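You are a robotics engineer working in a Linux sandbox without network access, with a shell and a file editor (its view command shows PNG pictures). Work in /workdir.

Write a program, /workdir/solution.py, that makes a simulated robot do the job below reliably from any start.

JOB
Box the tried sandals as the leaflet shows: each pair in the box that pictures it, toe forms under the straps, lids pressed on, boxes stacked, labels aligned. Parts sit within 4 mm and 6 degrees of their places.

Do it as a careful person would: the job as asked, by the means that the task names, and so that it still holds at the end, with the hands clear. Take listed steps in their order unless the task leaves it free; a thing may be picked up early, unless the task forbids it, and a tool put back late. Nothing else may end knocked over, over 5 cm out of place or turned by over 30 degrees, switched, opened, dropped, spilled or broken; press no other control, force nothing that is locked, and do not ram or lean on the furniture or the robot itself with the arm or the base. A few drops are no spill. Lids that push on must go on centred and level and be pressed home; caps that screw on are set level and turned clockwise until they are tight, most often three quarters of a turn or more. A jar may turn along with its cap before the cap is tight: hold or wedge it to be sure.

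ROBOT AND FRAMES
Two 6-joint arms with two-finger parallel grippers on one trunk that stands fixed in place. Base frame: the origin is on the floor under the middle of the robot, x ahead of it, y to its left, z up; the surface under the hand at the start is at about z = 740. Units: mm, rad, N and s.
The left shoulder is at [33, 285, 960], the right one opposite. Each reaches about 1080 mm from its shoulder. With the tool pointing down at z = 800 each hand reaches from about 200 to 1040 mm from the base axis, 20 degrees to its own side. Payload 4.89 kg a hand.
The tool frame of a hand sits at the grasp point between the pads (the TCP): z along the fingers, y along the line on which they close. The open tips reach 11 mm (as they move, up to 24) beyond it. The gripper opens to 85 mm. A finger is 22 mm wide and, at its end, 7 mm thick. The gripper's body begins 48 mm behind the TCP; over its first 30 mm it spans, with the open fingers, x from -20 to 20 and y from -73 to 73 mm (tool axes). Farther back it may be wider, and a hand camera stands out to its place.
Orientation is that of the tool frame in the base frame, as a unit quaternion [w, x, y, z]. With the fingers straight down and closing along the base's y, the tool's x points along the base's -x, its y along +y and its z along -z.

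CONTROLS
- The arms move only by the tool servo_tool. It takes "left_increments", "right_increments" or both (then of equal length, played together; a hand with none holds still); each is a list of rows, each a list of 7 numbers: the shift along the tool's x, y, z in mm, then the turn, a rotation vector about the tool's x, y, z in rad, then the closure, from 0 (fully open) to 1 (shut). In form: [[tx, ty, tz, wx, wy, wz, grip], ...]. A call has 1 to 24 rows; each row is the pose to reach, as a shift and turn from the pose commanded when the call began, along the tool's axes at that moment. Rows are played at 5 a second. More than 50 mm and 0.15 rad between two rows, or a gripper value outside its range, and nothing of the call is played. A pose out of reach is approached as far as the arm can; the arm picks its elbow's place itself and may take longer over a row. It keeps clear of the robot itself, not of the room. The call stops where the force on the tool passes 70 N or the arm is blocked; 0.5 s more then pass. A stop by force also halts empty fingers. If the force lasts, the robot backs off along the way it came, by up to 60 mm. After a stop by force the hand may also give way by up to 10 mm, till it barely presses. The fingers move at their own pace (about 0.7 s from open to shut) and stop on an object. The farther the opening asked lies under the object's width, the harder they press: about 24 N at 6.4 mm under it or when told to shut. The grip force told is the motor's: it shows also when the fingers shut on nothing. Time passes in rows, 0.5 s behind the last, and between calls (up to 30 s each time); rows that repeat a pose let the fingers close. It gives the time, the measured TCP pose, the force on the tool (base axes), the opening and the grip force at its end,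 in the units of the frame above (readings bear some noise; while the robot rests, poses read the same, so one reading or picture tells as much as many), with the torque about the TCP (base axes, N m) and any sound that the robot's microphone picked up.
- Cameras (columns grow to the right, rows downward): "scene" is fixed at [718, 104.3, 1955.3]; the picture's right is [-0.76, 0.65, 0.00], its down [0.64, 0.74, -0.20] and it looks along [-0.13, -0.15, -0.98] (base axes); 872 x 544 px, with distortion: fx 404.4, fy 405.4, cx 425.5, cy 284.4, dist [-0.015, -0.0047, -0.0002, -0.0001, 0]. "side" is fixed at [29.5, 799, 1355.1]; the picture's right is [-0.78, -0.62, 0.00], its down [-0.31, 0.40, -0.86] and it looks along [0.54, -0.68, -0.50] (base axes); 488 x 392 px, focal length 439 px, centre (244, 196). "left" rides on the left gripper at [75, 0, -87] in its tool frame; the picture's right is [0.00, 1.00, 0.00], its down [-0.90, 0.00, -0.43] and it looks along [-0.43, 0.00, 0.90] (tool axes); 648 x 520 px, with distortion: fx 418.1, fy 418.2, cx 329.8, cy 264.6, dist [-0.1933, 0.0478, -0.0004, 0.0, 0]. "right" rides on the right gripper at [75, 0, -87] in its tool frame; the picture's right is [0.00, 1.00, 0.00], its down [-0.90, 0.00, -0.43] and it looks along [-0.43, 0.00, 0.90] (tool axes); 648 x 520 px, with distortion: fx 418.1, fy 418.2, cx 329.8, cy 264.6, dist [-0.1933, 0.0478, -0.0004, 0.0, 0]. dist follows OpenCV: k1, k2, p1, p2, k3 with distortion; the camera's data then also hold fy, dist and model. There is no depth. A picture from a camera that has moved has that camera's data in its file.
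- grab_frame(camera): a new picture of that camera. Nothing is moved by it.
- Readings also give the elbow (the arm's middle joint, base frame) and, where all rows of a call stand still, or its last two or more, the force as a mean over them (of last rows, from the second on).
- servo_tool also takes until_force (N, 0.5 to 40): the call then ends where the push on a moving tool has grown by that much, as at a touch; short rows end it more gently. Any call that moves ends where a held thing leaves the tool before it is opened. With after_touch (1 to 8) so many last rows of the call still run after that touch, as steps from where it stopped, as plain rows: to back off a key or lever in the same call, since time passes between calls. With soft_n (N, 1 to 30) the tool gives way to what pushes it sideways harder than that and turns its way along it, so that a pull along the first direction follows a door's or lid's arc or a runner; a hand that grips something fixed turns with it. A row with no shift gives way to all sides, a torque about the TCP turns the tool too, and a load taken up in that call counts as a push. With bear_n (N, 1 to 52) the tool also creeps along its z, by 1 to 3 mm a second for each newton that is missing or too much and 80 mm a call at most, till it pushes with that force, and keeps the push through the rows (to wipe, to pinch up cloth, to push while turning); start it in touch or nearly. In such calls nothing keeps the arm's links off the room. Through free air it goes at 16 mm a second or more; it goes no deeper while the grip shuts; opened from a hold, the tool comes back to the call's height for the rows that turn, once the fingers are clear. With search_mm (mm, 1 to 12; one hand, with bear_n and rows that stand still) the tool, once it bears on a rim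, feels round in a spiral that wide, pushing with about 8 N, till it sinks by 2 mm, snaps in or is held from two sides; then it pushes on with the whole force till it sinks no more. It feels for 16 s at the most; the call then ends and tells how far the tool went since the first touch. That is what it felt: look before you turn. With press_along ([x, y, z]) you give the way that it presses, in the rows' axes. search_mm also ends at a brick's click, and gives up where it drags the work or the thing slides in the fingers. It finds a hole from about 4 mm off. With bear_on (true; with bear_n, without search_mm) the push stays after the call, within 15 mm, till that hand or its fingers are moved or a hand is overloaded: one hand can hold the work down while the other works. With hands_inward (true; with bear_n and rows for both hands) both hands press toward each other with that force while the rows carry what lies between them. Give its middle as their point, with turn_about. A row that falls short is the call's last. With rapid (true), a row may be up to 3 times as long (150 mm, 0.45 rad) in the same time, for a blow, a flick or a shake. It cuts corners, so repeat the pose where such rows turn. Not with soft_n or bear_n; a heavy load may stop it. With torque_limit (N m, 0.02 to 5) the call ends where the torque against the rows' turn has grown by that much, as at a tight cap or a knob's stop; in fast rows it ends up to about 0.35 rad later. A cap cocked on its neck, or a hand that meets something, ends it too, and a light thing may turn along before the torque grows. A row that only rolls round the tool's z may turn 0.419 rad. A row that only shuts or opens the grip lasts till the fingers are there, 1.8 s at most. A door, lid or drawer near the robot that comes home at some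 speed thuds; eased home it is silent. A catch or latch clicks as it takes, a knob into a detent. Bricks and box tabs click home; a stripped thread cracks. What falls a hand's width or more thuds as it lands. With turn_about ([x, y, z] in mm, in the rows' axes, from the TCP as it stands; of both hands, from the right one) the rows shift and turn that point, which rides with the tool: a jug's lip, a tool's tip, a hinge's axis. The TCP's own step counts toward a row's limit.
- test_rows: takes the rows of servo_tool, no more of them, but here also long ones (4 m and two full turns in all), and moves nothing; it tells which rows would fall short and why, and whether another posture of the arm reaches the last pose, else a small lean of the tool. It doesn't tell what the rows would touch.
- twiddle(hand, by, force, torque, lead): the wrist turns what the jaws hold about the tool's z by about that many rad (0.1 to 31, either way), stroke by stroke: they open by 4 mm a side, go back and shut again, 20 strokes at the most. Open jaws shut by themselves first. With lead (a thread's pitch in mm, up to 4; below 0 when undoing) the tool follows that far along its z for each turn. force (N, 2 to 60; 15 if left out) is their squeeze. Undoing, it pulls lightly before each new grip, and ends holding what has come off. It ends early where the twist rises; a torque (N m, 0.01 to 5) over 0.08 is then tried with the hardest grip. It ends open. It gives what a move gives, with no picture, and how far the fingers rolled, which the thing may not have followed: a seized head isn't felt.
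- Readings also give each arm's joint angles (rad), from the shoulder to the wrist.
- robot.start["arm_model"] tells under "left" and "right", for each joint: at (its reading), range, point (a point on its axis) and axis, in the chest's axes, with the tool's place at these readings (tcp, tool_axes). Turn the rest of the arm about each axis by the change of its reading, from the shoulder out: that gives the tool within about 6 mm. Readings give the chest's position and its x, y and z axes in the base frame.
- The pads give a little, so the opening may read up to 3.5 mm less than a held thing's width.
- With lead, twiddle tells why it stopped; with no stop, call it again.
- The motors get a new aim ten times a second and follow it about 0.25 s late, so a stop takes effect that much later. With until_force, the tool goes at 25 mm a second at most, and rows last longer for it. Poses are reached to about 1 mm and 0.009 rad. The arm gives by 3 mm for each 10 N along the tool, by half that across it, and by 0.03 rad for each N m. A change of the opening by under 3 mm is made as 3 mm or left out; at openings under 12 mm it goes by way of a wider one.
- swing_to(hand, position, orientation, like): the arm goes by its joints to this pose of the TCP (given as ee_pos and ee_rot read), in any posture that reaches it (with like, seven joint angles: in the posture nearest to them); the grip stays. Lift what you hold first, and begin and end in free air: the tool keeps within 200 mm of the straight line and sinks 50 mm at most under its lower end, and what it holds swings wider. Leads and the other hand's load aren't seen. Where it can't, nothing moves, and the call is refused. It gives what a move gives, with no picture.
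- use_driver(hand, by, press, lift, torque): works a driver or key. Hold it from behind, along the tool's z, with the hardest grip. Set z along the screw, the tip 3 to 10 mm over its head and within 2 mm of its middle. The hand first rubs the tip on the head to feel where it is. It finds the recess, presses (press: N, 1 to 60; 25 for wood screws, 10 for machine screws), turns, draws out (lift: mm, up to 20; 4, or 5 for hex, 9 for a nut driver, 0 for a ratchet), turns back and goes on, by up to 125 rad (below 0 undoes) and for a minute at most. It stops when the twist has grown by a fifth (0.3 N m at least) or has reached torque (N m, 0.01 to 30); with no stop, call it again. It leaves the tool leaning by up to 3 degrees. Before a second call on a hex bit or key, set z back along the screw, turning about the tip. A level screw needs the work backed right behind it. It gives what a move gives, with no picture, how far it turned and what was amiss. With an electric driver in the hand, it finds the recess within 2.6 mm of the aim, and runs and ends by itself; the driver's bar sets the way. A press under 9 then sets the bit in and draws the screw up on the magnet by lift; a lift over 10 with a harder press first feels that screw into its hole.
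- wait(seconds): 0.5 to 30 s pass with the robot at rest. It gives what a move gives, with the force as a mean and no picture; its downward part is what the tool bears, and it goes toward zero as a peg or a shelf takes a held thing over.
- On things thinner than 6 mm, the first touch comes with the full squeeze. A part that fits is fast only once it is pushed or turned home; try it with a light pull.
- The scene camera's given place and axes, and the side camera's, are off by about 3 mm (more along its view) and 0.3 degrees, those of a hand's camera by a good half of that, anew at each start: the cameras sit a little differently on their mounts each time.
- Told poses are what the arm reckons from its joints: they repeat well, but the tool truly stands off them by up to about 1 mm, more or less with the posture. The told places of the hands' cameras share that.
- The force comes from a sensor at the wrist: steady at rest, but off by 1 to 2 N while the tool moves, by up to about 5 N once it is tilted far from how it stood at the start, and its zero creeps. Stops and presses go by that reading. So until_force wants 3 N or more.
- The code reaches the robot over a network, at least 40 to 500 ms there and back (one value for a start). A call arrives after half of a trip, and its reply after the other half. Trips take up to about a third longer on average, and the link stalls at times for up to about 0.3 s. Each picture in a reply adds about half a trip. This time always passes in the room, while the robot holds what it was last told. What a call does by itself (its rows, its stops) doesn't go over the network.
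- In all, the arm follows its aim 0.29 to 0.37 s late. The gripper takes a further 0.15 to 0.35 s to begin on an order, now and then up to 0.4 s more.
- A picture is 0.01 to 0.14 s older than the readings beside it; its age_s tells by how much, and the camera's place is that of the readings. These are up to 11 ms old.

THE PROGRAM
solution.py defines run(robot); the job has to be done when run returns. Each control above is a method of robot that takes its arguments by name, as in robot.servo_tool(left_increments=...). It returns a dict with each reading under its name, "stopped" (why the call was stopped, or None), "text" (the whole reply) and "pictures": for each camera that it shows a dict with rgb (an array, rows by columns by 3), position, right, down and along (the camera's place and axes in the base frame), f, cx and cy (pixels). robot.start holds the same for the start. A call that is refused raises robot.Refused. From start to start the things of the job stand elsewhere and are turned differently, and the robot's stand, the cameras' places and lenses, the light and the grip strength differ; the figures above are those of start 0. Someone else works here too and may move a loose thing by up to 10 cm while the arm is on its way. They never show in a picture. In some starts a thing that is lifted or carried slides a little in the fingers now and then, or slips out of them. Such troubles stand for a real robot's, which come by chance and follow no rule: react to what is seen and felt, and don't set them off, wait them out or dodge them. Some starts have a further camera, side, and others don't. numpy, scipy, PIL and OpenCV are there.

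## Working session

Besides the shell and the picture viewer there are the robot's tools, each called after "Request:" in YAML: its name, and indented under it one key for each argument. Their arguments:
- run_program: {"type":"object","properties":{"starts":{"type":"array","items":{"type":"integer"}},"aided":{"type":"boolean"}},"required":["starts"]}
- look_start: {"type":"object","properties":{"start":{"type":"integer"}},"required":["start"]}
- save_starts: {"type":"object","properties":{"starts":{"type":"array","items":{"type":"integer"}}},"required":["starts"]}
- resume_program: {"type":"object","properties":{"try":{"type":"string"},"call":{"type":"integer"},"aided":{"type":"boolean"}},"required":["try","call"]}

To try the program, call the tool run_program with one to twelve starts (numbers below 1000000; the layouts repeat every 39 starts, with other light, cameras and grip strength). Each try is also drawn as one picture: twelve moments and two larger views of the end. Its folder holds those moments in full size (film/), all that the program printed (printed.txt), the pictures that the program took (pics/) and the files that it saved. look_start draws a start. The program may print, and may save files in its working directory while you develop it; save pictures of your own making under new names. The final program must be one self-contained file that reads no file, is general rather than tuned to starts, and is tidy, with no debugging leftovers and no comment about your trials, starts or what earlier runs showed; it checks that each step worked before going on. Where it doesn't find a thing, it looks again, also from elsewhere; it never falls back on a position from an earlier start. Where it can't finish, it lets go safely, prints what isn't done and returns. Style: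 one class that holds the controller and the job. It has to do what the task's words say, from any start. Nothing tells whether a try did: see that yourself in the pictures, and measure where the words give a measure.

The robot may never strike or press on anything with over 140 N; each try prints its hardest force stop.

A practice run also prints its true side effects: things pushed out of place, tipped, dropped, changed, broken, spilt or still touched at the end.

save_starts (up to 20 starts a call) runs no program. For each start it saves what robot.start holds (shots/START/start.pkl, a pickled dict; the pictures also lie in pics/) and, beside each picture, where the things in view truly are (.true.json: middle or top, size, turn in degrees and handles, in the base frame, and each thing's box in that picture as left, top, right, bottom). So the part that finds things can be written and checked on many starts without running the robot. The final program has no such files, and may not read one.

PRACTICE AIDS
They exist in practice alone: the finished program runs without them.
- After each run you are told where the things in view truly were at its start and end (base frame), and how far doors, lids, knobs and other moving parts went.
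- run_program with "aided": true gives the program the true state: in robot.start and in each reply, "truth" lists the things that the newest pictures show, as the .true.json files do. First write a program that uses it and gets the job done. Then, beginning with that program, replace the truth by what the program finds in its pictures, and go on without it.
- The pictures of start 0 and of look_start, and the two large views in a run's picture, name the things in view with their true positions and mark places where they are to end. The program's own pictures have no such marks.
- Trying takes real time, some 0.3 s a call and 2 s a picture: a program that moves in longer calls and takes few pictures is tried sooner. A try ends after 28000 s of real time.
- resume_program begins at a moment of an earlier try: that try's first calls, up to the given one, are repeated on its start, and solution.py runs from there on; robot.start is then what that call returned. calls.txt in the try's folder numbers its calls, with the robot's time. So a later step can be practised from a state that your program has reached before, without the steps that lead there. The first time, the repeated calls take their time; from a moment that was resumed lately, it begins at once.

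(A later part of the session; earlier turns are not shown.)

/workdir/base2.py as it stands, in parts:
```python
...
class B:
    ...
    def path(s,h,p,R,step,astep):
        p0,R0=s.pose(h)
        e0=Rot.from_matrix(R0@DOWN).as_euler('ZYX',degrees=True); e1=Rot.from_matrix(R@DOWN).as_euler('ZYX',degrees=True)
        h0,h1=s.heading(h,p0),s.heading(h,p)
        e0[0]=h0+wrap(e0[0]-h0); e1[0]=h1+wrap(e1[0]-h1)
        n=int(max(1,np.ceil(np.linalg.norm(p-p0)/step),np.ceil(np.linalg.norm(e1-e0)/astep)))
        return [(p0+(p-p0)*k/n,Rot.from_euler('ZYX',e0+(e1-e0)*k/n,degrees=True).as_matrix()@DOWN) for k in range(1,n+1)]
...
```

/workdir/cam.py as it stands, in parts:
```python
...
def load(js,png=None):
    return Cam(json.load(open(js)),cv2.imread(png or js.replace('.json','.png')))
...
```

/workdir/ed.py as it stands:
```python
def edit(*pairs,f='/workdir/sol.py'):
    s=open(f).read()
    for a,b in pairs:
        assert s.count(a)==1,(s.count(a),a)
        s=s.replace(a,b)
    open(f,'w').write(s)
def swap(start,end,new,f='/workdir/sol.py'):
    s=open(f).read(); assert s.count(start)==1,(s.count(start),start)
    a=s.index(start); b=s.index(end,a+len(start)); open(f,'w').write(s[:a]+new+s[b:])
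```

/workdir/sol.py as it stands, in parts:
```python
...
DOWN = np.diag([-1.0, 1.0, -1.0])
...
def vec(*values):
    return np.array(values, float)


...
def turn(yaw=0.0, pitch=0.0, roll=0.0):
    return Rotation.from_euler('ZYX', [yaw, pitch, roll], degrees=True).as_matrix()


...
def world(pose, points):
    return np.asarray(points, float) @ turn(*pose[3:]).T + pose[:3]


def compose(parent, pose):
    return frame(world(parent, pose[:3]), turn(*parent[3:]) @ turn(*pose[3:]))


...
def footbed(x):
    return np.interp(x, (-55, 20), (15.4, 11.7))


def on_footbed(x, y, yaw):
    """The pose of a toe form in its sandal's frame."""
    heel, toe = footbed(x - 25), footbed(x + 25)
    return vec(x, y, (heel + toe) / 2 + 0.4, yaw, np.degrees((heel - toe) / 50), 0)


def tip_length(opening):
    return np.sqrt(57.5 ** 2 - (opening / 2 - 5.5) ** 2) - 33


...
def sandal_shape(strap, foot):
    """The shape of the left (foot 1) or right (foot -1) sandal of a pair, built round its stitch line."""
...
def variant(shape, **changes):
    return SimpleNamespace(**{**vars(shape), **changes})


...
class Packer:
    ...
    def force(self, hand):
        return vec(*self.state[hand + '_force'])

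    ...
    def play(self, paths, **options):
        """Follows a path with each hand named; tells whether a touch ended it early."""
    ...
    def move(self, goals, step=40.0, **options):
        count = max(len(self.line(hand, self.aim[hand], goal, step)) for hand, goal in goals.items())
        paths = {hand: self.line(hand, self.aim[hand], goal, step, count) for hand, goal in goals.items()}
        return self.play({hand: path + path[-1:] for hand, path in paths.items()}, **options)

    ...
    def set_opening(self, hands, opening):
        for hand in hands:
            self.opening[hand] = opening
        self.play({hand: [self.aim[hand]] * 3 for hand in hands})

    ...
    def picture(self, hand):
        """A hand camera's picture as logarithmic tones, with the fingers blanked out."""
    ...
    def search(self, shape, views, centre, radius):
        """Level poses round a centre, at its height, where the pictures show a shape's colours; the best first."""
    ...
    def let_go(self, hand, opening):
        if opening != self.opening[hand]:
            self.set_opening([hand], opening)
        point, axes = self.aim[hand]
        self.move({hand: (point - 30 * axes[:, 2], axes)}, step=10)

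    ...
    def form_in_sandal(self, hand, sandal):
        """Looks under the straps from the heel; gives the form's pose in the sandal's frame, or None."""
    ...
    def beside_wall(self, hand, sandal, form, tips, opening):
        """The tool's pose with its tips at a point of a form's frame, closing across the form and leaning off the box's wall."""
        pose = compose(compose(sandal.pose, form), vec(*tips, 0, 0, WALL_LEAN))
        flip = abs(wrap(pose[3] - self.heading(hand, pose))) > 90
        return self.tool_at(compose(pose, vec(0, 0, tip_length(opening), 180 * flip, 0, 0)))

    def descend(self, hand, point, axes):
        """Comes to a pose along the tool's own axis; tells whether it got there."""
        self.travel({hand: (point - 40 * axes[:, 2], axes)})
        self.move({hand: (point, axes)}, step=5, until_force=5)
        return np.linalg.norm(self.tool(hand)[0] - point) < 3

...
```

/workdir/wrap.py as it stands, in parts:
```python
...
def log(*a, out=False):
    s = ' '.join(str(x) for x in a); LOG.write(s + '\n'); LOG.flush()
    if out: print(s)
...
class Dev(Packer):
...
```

```bash
cd /workdir && cat > case.py <<'E'
import re,sys,pickle,numpy as np
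def arr(l): return [np.array(x.replace(',',' ').split(),float) for x in re.findall(r'\[([-0-9., e]*)\]',l)]
run,nth=sys.argv[1],int(sys.argv[2]); L=open(f'runs/{run}/log.txt').read().splitlines()
i=[k for k,l in enumerate(L) if '> insert_form' in l][nth]; j=next(k for k in range(i,len(L)) if '> lead_form' in L[k])
fit=[l for l in L[:j] if ' fit ' in l and 'sandal' in l][-1]; a=arr(fit); d=pickle.load(open(f'runs/{run}/v{int(a[0][0]):03d}.pkl','rb'))
w=L[j].split('(')[1].replace(',','').split(); h=w[0]
print(f"CASE = {h!r}, {d['mount'][h].round(3).tolist()}, {d['white'][h].round(3).tolist()}, {a[2].tolist()}, {w[1]!r}, {1 if w[2]=='left' else -1}, {arr(L[j])[0].tolist()}")
print('#',re.search(r' c(\d+)',L[j]).group(1))
E
cat > exp11.py <<'E'

def run(robot):
    global WALL_LEAN
    d = Dev(robot)
    h, m, w, pose, strap, foot, f = CASE
    d.mount[h] = vec(*m); d.white[h] = vec(*w); d.ceiling = pose[2] + 94
    s = SimpleNamespace(shape=variant(sandal_shape(strap, foot), proof=0.3), pose=vec(*pose), form_place=vec(23.5, 1.6 * foot)); f = vec(*f)
    for WALL_LEAN, at, z in TESTS:
        tool = lambda x, y, yaw, rise=0: d.beside_wall(h, s, on_footbed(x, y, yaw), (at, -1.2, z + rise), 36)
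        d.opening[h] = 44; g = tool(*f[[0, 1, 3]]); d.descend(h, *g); f0 = d.force(h); dz = d.tool(h)[0][2] - g[0][2]
        d.set_opening([h], 31.5); print(WALL_LEAN, at, z, f'dz {dz:.1f}', f0, 'w', d.state[h + '_width'], d.state[h + '_gripper_force'], d.force(h), end=' ')
        d.picture(h)
        if d.state[h + '_width'] > 33: d.play({h: [tool(*f[[0, 1, 3]], 1.5), tool(-58, -1, 0, 1.5), tool(-58, -1, 0), tool(-58, -1, 0)]}); print(d.state[h + '_width'], end=' ')
        d.let_go(h, 41); f = d.form_in_sandal(h, s); print(f[[0, 1, 3]])
E
python case.py 056_start5 0 | tee tmp/case.txt; cat sol.py wrap.py exp11.py tmp/case.txt > solution.py; echo "TESTS = [(15, -27, z) for z in (7.5, 6.5, 5.5, 4.5, 8.5, 9.5)] + [(15, -23, 7.5), (15, -23, 9.5), (18.5, -27, 7.5), (15, -27, 10.5)]" >> solution.py
```

```text
CASE = 'left', [1.132, -1.097, 0.416, 0.001, -0.045, 0.056], [0.064, -0.082, 5.071], [489.0, 45.0, 753.0, 0.1, 0.0, -0.0], 'coral', 1, [-58.6, 0.7, 15.3, 0.1, -0.0, 0.0]
# 115
```

Request:
resume_program:
  try: "056_start5"
  call: 115
  aided: true

```text
start 5: the program crashed; ended at 381 s after 64 calls; force stops 0; side effects: toe form is still touched; picture: runs/057_start5/film.png
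truly, at the start (base frame, mm): coral slide sandal middle [463.0, -489.0, 775.0], turned -3.0 degrees; toe form middle [650.0, 316.0, 758.0], turned 100.0 degrees; coral slide sandal middle [487.0, 171.0, 775.0], turned 177.0 degrees; toe form middle [630.0, -518.0, 758.0], turned -71.0 degrees; lagoon sandal box middle [490.0, -213.0, 797.0], turned -90.0 degrees; teal cross-strap sandal middle [463.0, 280.0, 774.0], turned -177.0 degrees; toe form middle [822.0, 350.0, 754.0], turned 180.0 degrees; teal cross-strap sandal middle [487.0, -380.0, 774.0], turned 3.0 degrees; toe form middle [865.0, -511.0, 756.0], turned 144.0 degrees; navy box lid middle [762.0, 67.0, 763.0], turned -180.0 degrees; navy box lid middle [762.0, -277.0, 763.0], turned -180.0 degrees; coral sandal box middle [490.0, 3.0, 797.0], turned -90.0 degrees; returns board middle [590.0, -105.0, 744.0], turned -90.0 degrees; number one cube middle [630.0, -634.0, 754.0], turned -88.0 degrees; number nine cube middle [692.0, -634.0, 754.0], turned -89.0 degrees; number nine cube middle [630.0, -696.0, 754.0], turned -94.0 degrees
truly, at the end (base frame, mm): coral slide sandal middle [490.0, 47.0, 779.0], turned -1.0 degrees; toe form middle [435.0, 48.0, 777.0], turned 176.0 degrees; coral slide sandal middle [489.0, -39.0, 779.0], turned 179.0 degrees; toe form middle [630.0, -518.0, 758.0], turned -71.0 degrees; lagoon sandal box middle [490.0, -213.0, 797.0], turned -90.0 degrees; teal cross-strap sandal middle [463.0, 280.0, 774.0], turned -177.0 degrees; toe form middle [822.0, 350.0, 754.0], turned 180.0 degrees; teal cross-strap sandal middle [487.0, -380.0, 774.0], turned 3.0 degrees; toe form middle [865.0, -511.0, 756.0], turned 144.0 degrees; navy box lid middle [762.0, 67.0,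 763.0], turned -180.0 degrees; navy box lid middle [762.0, -277.0, 763.0], turned -180.0 degrees; coral sandal box middle [490.0, 4.0, 797.0], turned -90.0 degrees; returns board middle [590.0, -105.0, 744.0], turned -90.0 degrees
15 -27 7.5 dz 0.2 [0.  0.1 0.7] w 32.9 3.1 [ 0.  -1.   4.7] [-56.8   1.2  -0.8]
15 -27 6.5 dz -0.1 [0.1 0.  1.3] w 37.2 15.5 [0.3 0.1 1.5] 37.2 [-57.4  -1.4   1.9]
15 -27 5.5 dz -0.3 [ 0.8 -0.1  1.2] w 37.5 17.0 [ 0.4 -0.3  1.5] 37.5 [-57.6  -2.2   1. ]
15 -27 4.5 dz -0.4 [0.8 0.  1.1] w 37.5 15.5 [ 0.4 -0.2  1.2] 37.5 [-56.6  -2.9   2.6]
15 -27 8.5 dz 0.1 [ 0.9 -0.3  0.8] w 32.9 3.4 [ 0.2 -1.4  3.7] [-55.9  -2.2   2.5]
15 -27 9.5 dz -0.2 [ 0.5 -0.2  1.4] w 32.5 2.5 [ 0.2 -1.5  3.8] [-55.6  -1.4   1.7]
15 -23 7.5 dz 0.6 [0.5 0.1 0.8] w 31.6 6.0 [ 1.1 -1.8  7.6] [-53.8  -0.8   3. ]
15 -23 9.5 dz -0.5 [0.4 0.  1.3] w 33.2 2.4 [ 0.2 -0.5  3.7] Traceback (most recent call last):
  File "<frozen runpy>", line 203, in _run_module_as_main
  File "<frozen runpy>", line 88, in _run_code
  File "solution.py", line 1152, in run
    if d.state[h + '_width'] > 33: d.play({h: [tool(*f[[0, 1, 3]], 1.5), tool(-58, -1, 0, 1.5), tool(-58, -1, 0), tool(-58, -1, 0)]}); print(d.state[h + '_width'], end=' ')
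                                   ~~~~~~^^^^^^^^^^^^^^^^^^^^^^^^^^^^^^^^^^^^^^^^^^^^^^^^^^^^^^^^^^^^^^^^^^^^^^^^^^^^^^^^^^^^^^^^^^^^
  File "solution.py", line 1113, in play
    r = super().play(paths, **o)
  File "solution.py", line 265, in play
    self.servo({hand: [self.row(hand, point - self.aim[hand][0],
    ~~~~~~~~~~^^^^^^^^^^^^^^^^^^^^^^^^^^^^^^^^^^^^^^^^^^^^^^^^^^
                                Rotation.from_matrix(axes @ self.aim[hand][1].T).as_rotvec())
                                ^^^^^^^^^^^^^^^^^^^^^^^^^^^^^^^^^^^^^^^^^^^^^^^^^^^^^^^^^^^^^
                       for point, axes in part] for hand, part in parts.items()}, **options)
                       ^^^^^^^^^^^^^^^^^^^^^^^^^^^^^^^^^^^^^^^^^^^^^^^^^^^^^^^^^^^^^^^^^^^^^
  File "solution.py", line 1109, in servo
    super().servo(rows, **o)
    ~~~~~~~~~~~~~^^^^^^^^^^^
  File "solution.py", line 257, in servo
    raise RuntimeError(self.state['stopped'])
RuntimeError: stopped in row 4 (left hand): the held thing left the tool; the commanded pose is now the measured one
```

```bash
cd /workdir && python - <<'E'
import sys; sys.path.insert(0,'/workdir')
from ed import *
edit(("        if d.state[h + '_width'] > 33: d.play(","        if d.state[h + '_width'] > 34.5: d.play("),("tool(-58, -1, 0, 1.5), tool(-58, -1, 0), tool(-58, -1, 0)]","tool(-58, Y, 0, 1.5), tool(-58, Y, 0), tool(-58, Y, 0)]"),f='exp11.py')
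E
python case.py 056_start5 0 > tmp/case.txt; cat sol.py wrap.py exp11.py tmp/case.txt > solution.py; echo "Y=0; TESTS = [(15, -27, z) for z in (5, 4, 3, 2, 1)] + [(13, -27, 4), (17, -27, 4), (17, -27, 5.5), (15, -30, 4.5), (15, -23, 4.5)]" >> solution.py;  python case.py 056_start33 1 | tail -1; python case.py 056_start14 3 | tail -1
```

```text
# 158
# 368
```

Request:
resume_program:
  try: "056_start5"
  call: 115

```text
start 5: the program ran to its end; ended at 425 s after 89 calls; force stops 0; side effects: none; picture: runs/058_start5/film.png
truly, at the start (base frame, mm): coral slide sandal middle [463.0, -489.0, 775.0], turned -3.0 degrees; toe form middle [650.0, 316.0, 758.0], turned 100.0 degrees; coral slide sandal middle [487.0, 171.0, 775.0], turned 177.0 degrees; toe form middle [630.0, -518.0, 758.0], turned -71.0 degrees; lagoon sandal box middle [490.0, -213.0, 797.0], turned -90.0 degrees; teal cross-strap sandal middle [463.0, 280.0, 774.0], turned -177.0 degrees; toe form middle [822.0, 350.0, 754.0], turned 180.0 degrees; teal cross-strap sandal middle [487.0, -380.0, 774.0], turned 3.0 degrees; toe form middle [865.0, -511.0, 756.0], turned 144.0 degrees; navy box lid middle [762.0, 67.0, 763.0], turned -180.0 degrees; navy box lid middle [762.0, -277.0, 763.0], turned -180.0 degrees; coral sandal box middle [490.0, 3.0, 797.0], turned -90.0 degrees; returns board middle [590.0, -105.0, 744.0], turned -90.0 degrees; number one cube middle [630.0, -634.0, 754.0], turned -88.0 degrees; number nine cube middle [692.0, -634.0, 754.0], turned -89.0 degrees; number nine cube middle [630.0, -696.0, 754.0], turned -94.0 degrees
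truly, at the end (base frame, mm): coral slide sandal middle [492.0, 87.0, 779.0], turned -20.0 degrees; toe form middle [439.0, 97.0, 777.0], turned 169.0 degrees; coral slide sandal middle [472.0, 0.0, 779.0], turned 167.0 degrees; toe form middle [630.0, -518.0, 758.0], turned -71.0 degrees; lagoon sandal box middle [490.0, -213.0, 797.0], turned -90.0 degrees; teal cross-strap sandal middle [463.0, 280.0, 774.0], turned -177.0 degrees; toe form middle [822.0, 350.0, 754.0], turned 180.0 degrees; teal cross-strap sandal middle [487.0, -380.0, 774.0], turned 3.0 degrees; toe form middle [866.0, -511.0, 756.0], turned 144.0 degrees; navy box lid middle [762.0, 67.0, 763.0], turned -180.0 degrees; navy box lid middle [762.0, -277.0, 763.0], turned -180.0 degrees; coral sandal box middle [482.0, 43.0, 797.0], turned -102.0 degrees; returns board middle [590.0, -105.0, 744.0], turned -90.0 degrees; number one cube middle [630.0, -634.0, 754.0], turned -88.0 degrees
15 -27 5 dz 0.5 [ 0.2 -0.2  0.5] w 37.2 12.0 [0.5 0.  1. ] 37.2 [-57.5  -0.7   2.1]
15 -27 4 dz 0.1 [ 0.9 -0.6  1.9] w 37.5 15.6 [ 0.5 -0.6  1.6] 37.5 [-57.9  -2.8   5.5]
15 -27 3 dz -0.3 [0.3 0.2 1.3] w 38.1 16.7 [0.3 0.2 3.9] 38.1 [-56.   -2.2   5.6]
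15 -27 2 dz -0.2 [0.8 0.  1.5] w 38.1 18.4 [0.8 0.  1.7] 38.1 [-55.8  -6.7   6.8]
15 -27 1 dz 0.1 [ 0.4 -1.3  1.6] w 38.1 18.9 [-0.1 -0.6  1.7] 38.1 [-55.7  -7.5   5.1]
13 -27 4 dz -0.1 [ 0.5 -1.5  2.4] w 37.5 14.8 [-0.3  0.6  1.4] 37.5 [-55.   -9.2   6.2]
17 -27 4 dz 0.4 [ 0.3 -0.1  1.8] w 38.4 18.6 [0.1 0.  1.8] 38.4 [-56.6  -5.5   2.6]
17 -27 5.5 dz 0.4 [ 0.4 -2.   2.3] w 37.5 15.2 [0.2 0.1 1.6] 37.5 [-55.2  -5.6   1.9]
15 -30 4.5 dz 10.1 [ 0.2 -0.4  1. ] w 31.6 0.1 [ 0.3 -0.8  1.4] [-55.2  -5.8   2.1]
15 -23 4.5 dz 0.7 [ 0.  -2.4  3. ] w 38.4 18.7 [ 0.2 -0.2  1.6] 38.4 [-54.9  -7.7   5.6]
```

```bash
cd /workdir && cat > exp12.py <<'E'

def truths(d, h, S):
    T = d.picture(h).truth or []; out = ''
    for key in ('box', 'strap sandal', 'slide', 'toe'):
        L = [t for t in T if key in t['name'] and 'lid' not in t['name'] and np.linalg.norm(vec(*t['centre']) - S[:3]) < 75]
        if L: t = min(L, key=lambda t: np.linalg.norm(vec(*t['centre']) - S[:3])); out += f" {key[:3]}{[int(x) for x in t['centre']]}{t['yaw']:.0f}/{t['tilt']}"
    return out
def touch(d, h, point, axes):
    d.opening[h] = 0; d.descend(h, point + (0, 0, 5), axes); f0 = d.force(h)[2]
    for k in np.arange(4, -8, -1.3):
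        d.move({h: (point + (0, 0, k), axes)})
        if d.force(h)[2] - f0 > 1.5: break
    r = d.tool(h)[0][2] - point[2], d.force(h)[2] - f0; d.let_go(h, 0); return np.round(r, 1)
def run(robot):
    global WALL_LEAN
    d = Dev(robot)
    h, m, w, pose, strap, foot, f = CASE
    d.mount[h] = vec(*m); d.white[h] = vec(*w); d.ceiling = pose[2] + 94
    s = SimpleNamespace(shape=variant(sandal_shape(strap, foot), proof=0.3), pose=vec(*pose), form_place=vec(23.5, 1.6 * foot)); f = vec(*f)
    F = on_footbed(*f[[0, 1, 3]]); up = turn(s.pose[3] + 90) @ DOWN
    print('top', touch(d, h, world(compose(s.pose, F), (0, 0, 18 + tip_length(0))), up))
    WALL_LEAN = 17
    print('top rolled', touch(d, h, *d.beside_wall(h, s, F, (0, 2, 18 + 7 * 0.292), 0)))
    print('bed rolled', touch(d, h, *d.beside_wall(h, s, vec(-12, 0, footbed(-12), 0, 0, 0), (0, 0, 7 * 0.292), 0)))
    print(truths(d, h, s.pose))
    for WALL_LEAN, at, z in TESTS:
        tool = lambda x, y, yaw, rise=0: d.beside_wall(h, s, on_footbed(x, y, yaw), (at, -1.2, z + rise), 36)
        d.opening[h] = 44; g = tool(*f[[0, 1, 3]]); d.descend(h, *g); f0 = d.force(h); dz = d.tool(h)[0][2] - g[0][2]
        d.set_opening([h], 32); print(WALL_LEAN, at, z, f'dz {dz:.1f}', f0, 'w', d.state[h + '_width'], d.state[h + '_gripper_force'], d.force(h), truths(d, h, s.pose))
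        if d.state[h + '_width'] > 34: d.play({h: [tool(*f[[0, 1, 3]], 2), tool(-58, Y, 0, 2), tool(-58, Y, 0, 1), tool(-58, Y, 0, 1)]}); print('   moved', d.force(h), truths(d, h, s.pose), end=' ')
        d.let_go(h, 42); f = d.form_in_sandal(h, s); print(f[[0, 1, 3]], 'sandal', s.pose[[0, 1, 3]])
E
python case.py 056_start5 0 > tmp/case.txt; cat sol.py wrap.py exp12.py tmp/case.txt > solution.py; echo "Y=-1; TESTS = [(18, -27, 6), (18, -27, 5), (18, -27, 6.8), (18, -27, 4)]" >> solution.py
```

```text
(no output)
```

Request:
resume_program:
  try: "056_start5"
  call: 115
  aided: true

```text
start 5: the program ran to its end; ended at 376 s after 68 calls; force stops 0; side effects: none; picture: runs/059_start5/film.png
truly, at the start (base frame, mm): coral slide sandal middle [463.0, -489.0, 775.0], turned -3.0 degrees; toe form middle [650.0, 316.0, 758.0], turned 100.0 degrees; coral slide sandal middle [487.0, 171.0, 775.0], turned 177.0 degrees; toe form middle [630.0, -518.0, 758.0], turned -71.0 degrees; lagoon sandal box middle [490.0, -213.0, 797.0], turned -90.0 degrees; teal cross-strap sandal middle [463.0, 280.0, 774.0], turned -177.0 degrees; toe form middle [822.0, 350.0, 754.0], turned 180.0 degrees; teal cross-strap sandal middle [487.0, -380.0, 774.0], turned 3.0 degrees; toe form middle [865.0, -511.0, 756.0], turned 144.0 degrees; navy box lid middle [762.0, 67.0, 763.0], turned -180.0 degrees; navy box lid middle [762.0, -277.0, 763.0], turned -180.0 degrees; coral sandal box middle [490.0, 3.0, 797.0], turned -90.0 degrees; returns board middle [590.0, -105.0, 744.0], turned -90.0 degrees; number one cube middle [630.0, -634.0, 754.0], turned -88.0 degrees; number nine cube middle [692.0, -634.0, 754.0], turned -89.0 degrees; number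 nine cube middle [630.0, -696.0, 754.0], turned -94.0 degrees
truly, at the end (base frame, mm): coral slide sandal middle [491.0, 46.0, 779.0], turned -4.0 degrees; toe form middle [435.0, 46.0, 777.0], turned -178.0 degrees; coral slide sandal middle [489.0, -40.0, 779.0], turned 179.0 degrees; toe form middle [630.0, -518.0, 758.0], turned -71.0 degrees; lagoon sandal box middle [490.0, -213.0, 797.0], turned -90.0 degrees; teal cross-strap sandal middle [463.0, 280.0, 774.0], turned -177.0 degrees; toe form middle [822.0, 350.0, 754.0], turned 180.0 degrees; teal cross-strap sandal middle [487.0, -380.0, 774.0], turned 3.0 degrees; toe form middle [865.0, -511.0, 756.0], turned 144.0 degrees; navy box lid middle [762.0, 67.0, 763.0], turned -180.0 degrees; navy box lid middle [762.0, -277.0, 763.0], turned -180.0 degrees; coral sandal box middle [490.0, 3.0, 797.0], turned -90.0 degrees; returns board middle [590.0, -105.0, 744.0], turned -90.0 degrees
top [-1.2  2.5]
top rolled [-2.   1.8]
bed rolled [-1.9  2.6]
 box[490, 3, 797]-90/0 toe[431, 46, 777]180/1
18 -27 6 dz 0.2 [0.9 0.1 0.8] w 37.5 13.6 [0.7 0.2 0.6]  box[490, 3, 797]-90/0 toe[432, 45, 777]-178/0
   moved [ 0.6 -0.1  1. ]  box[490, 3, 797]-90/0 toe[432, 44, 779]-178/1 [-57.6  -0.5   1.8] sandal [489.7  44.7  -0. ]
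18 -27 5 dz 1.0 [0.9 0.2 1.3] w 37.5 11.6 [0.9 0.  3.2]  box[490, 3, 797]-90/0 toe[435, 44, 777]-172/0
   moved [0.  0.1 0.8]  box[490, 3, 797]-90/0 toe[434, 44, 778]-174/0 [-56.5  -1.8   5.9] sandal [490.6  45.1  -1.6]
18 -27 6.8 dz 0.2 [0.2 0.  1.2] w 37.5 12.7 [0.3 0.1 1.7]  box[490, 3, 797]-90/0 toe[435, 45, 777]-172/0
   moved [ 0.4 -0.8  1.4]  box[490, 3, 797]-90/0 toe[432, 47, 778]-178/0 [-58.3   0.3   1.9] sandal [490.5  44.9  -1.6]
18 -27 4 dz 1.3 [ 0.4 -2.2  3.6] w 37.5 11.7 [ 0.  -1.4  4.2]  box[490, 3, 797]-90/0 toe[435, 46, 777]-176/2
   moved [0.9 0.1 0.6]  box[490, 3, 797]-90/0 toe[435, 46, 778]-178/2 [-57.   -4.1   4.9] sandal [491.6  45.6  -4.7]
```

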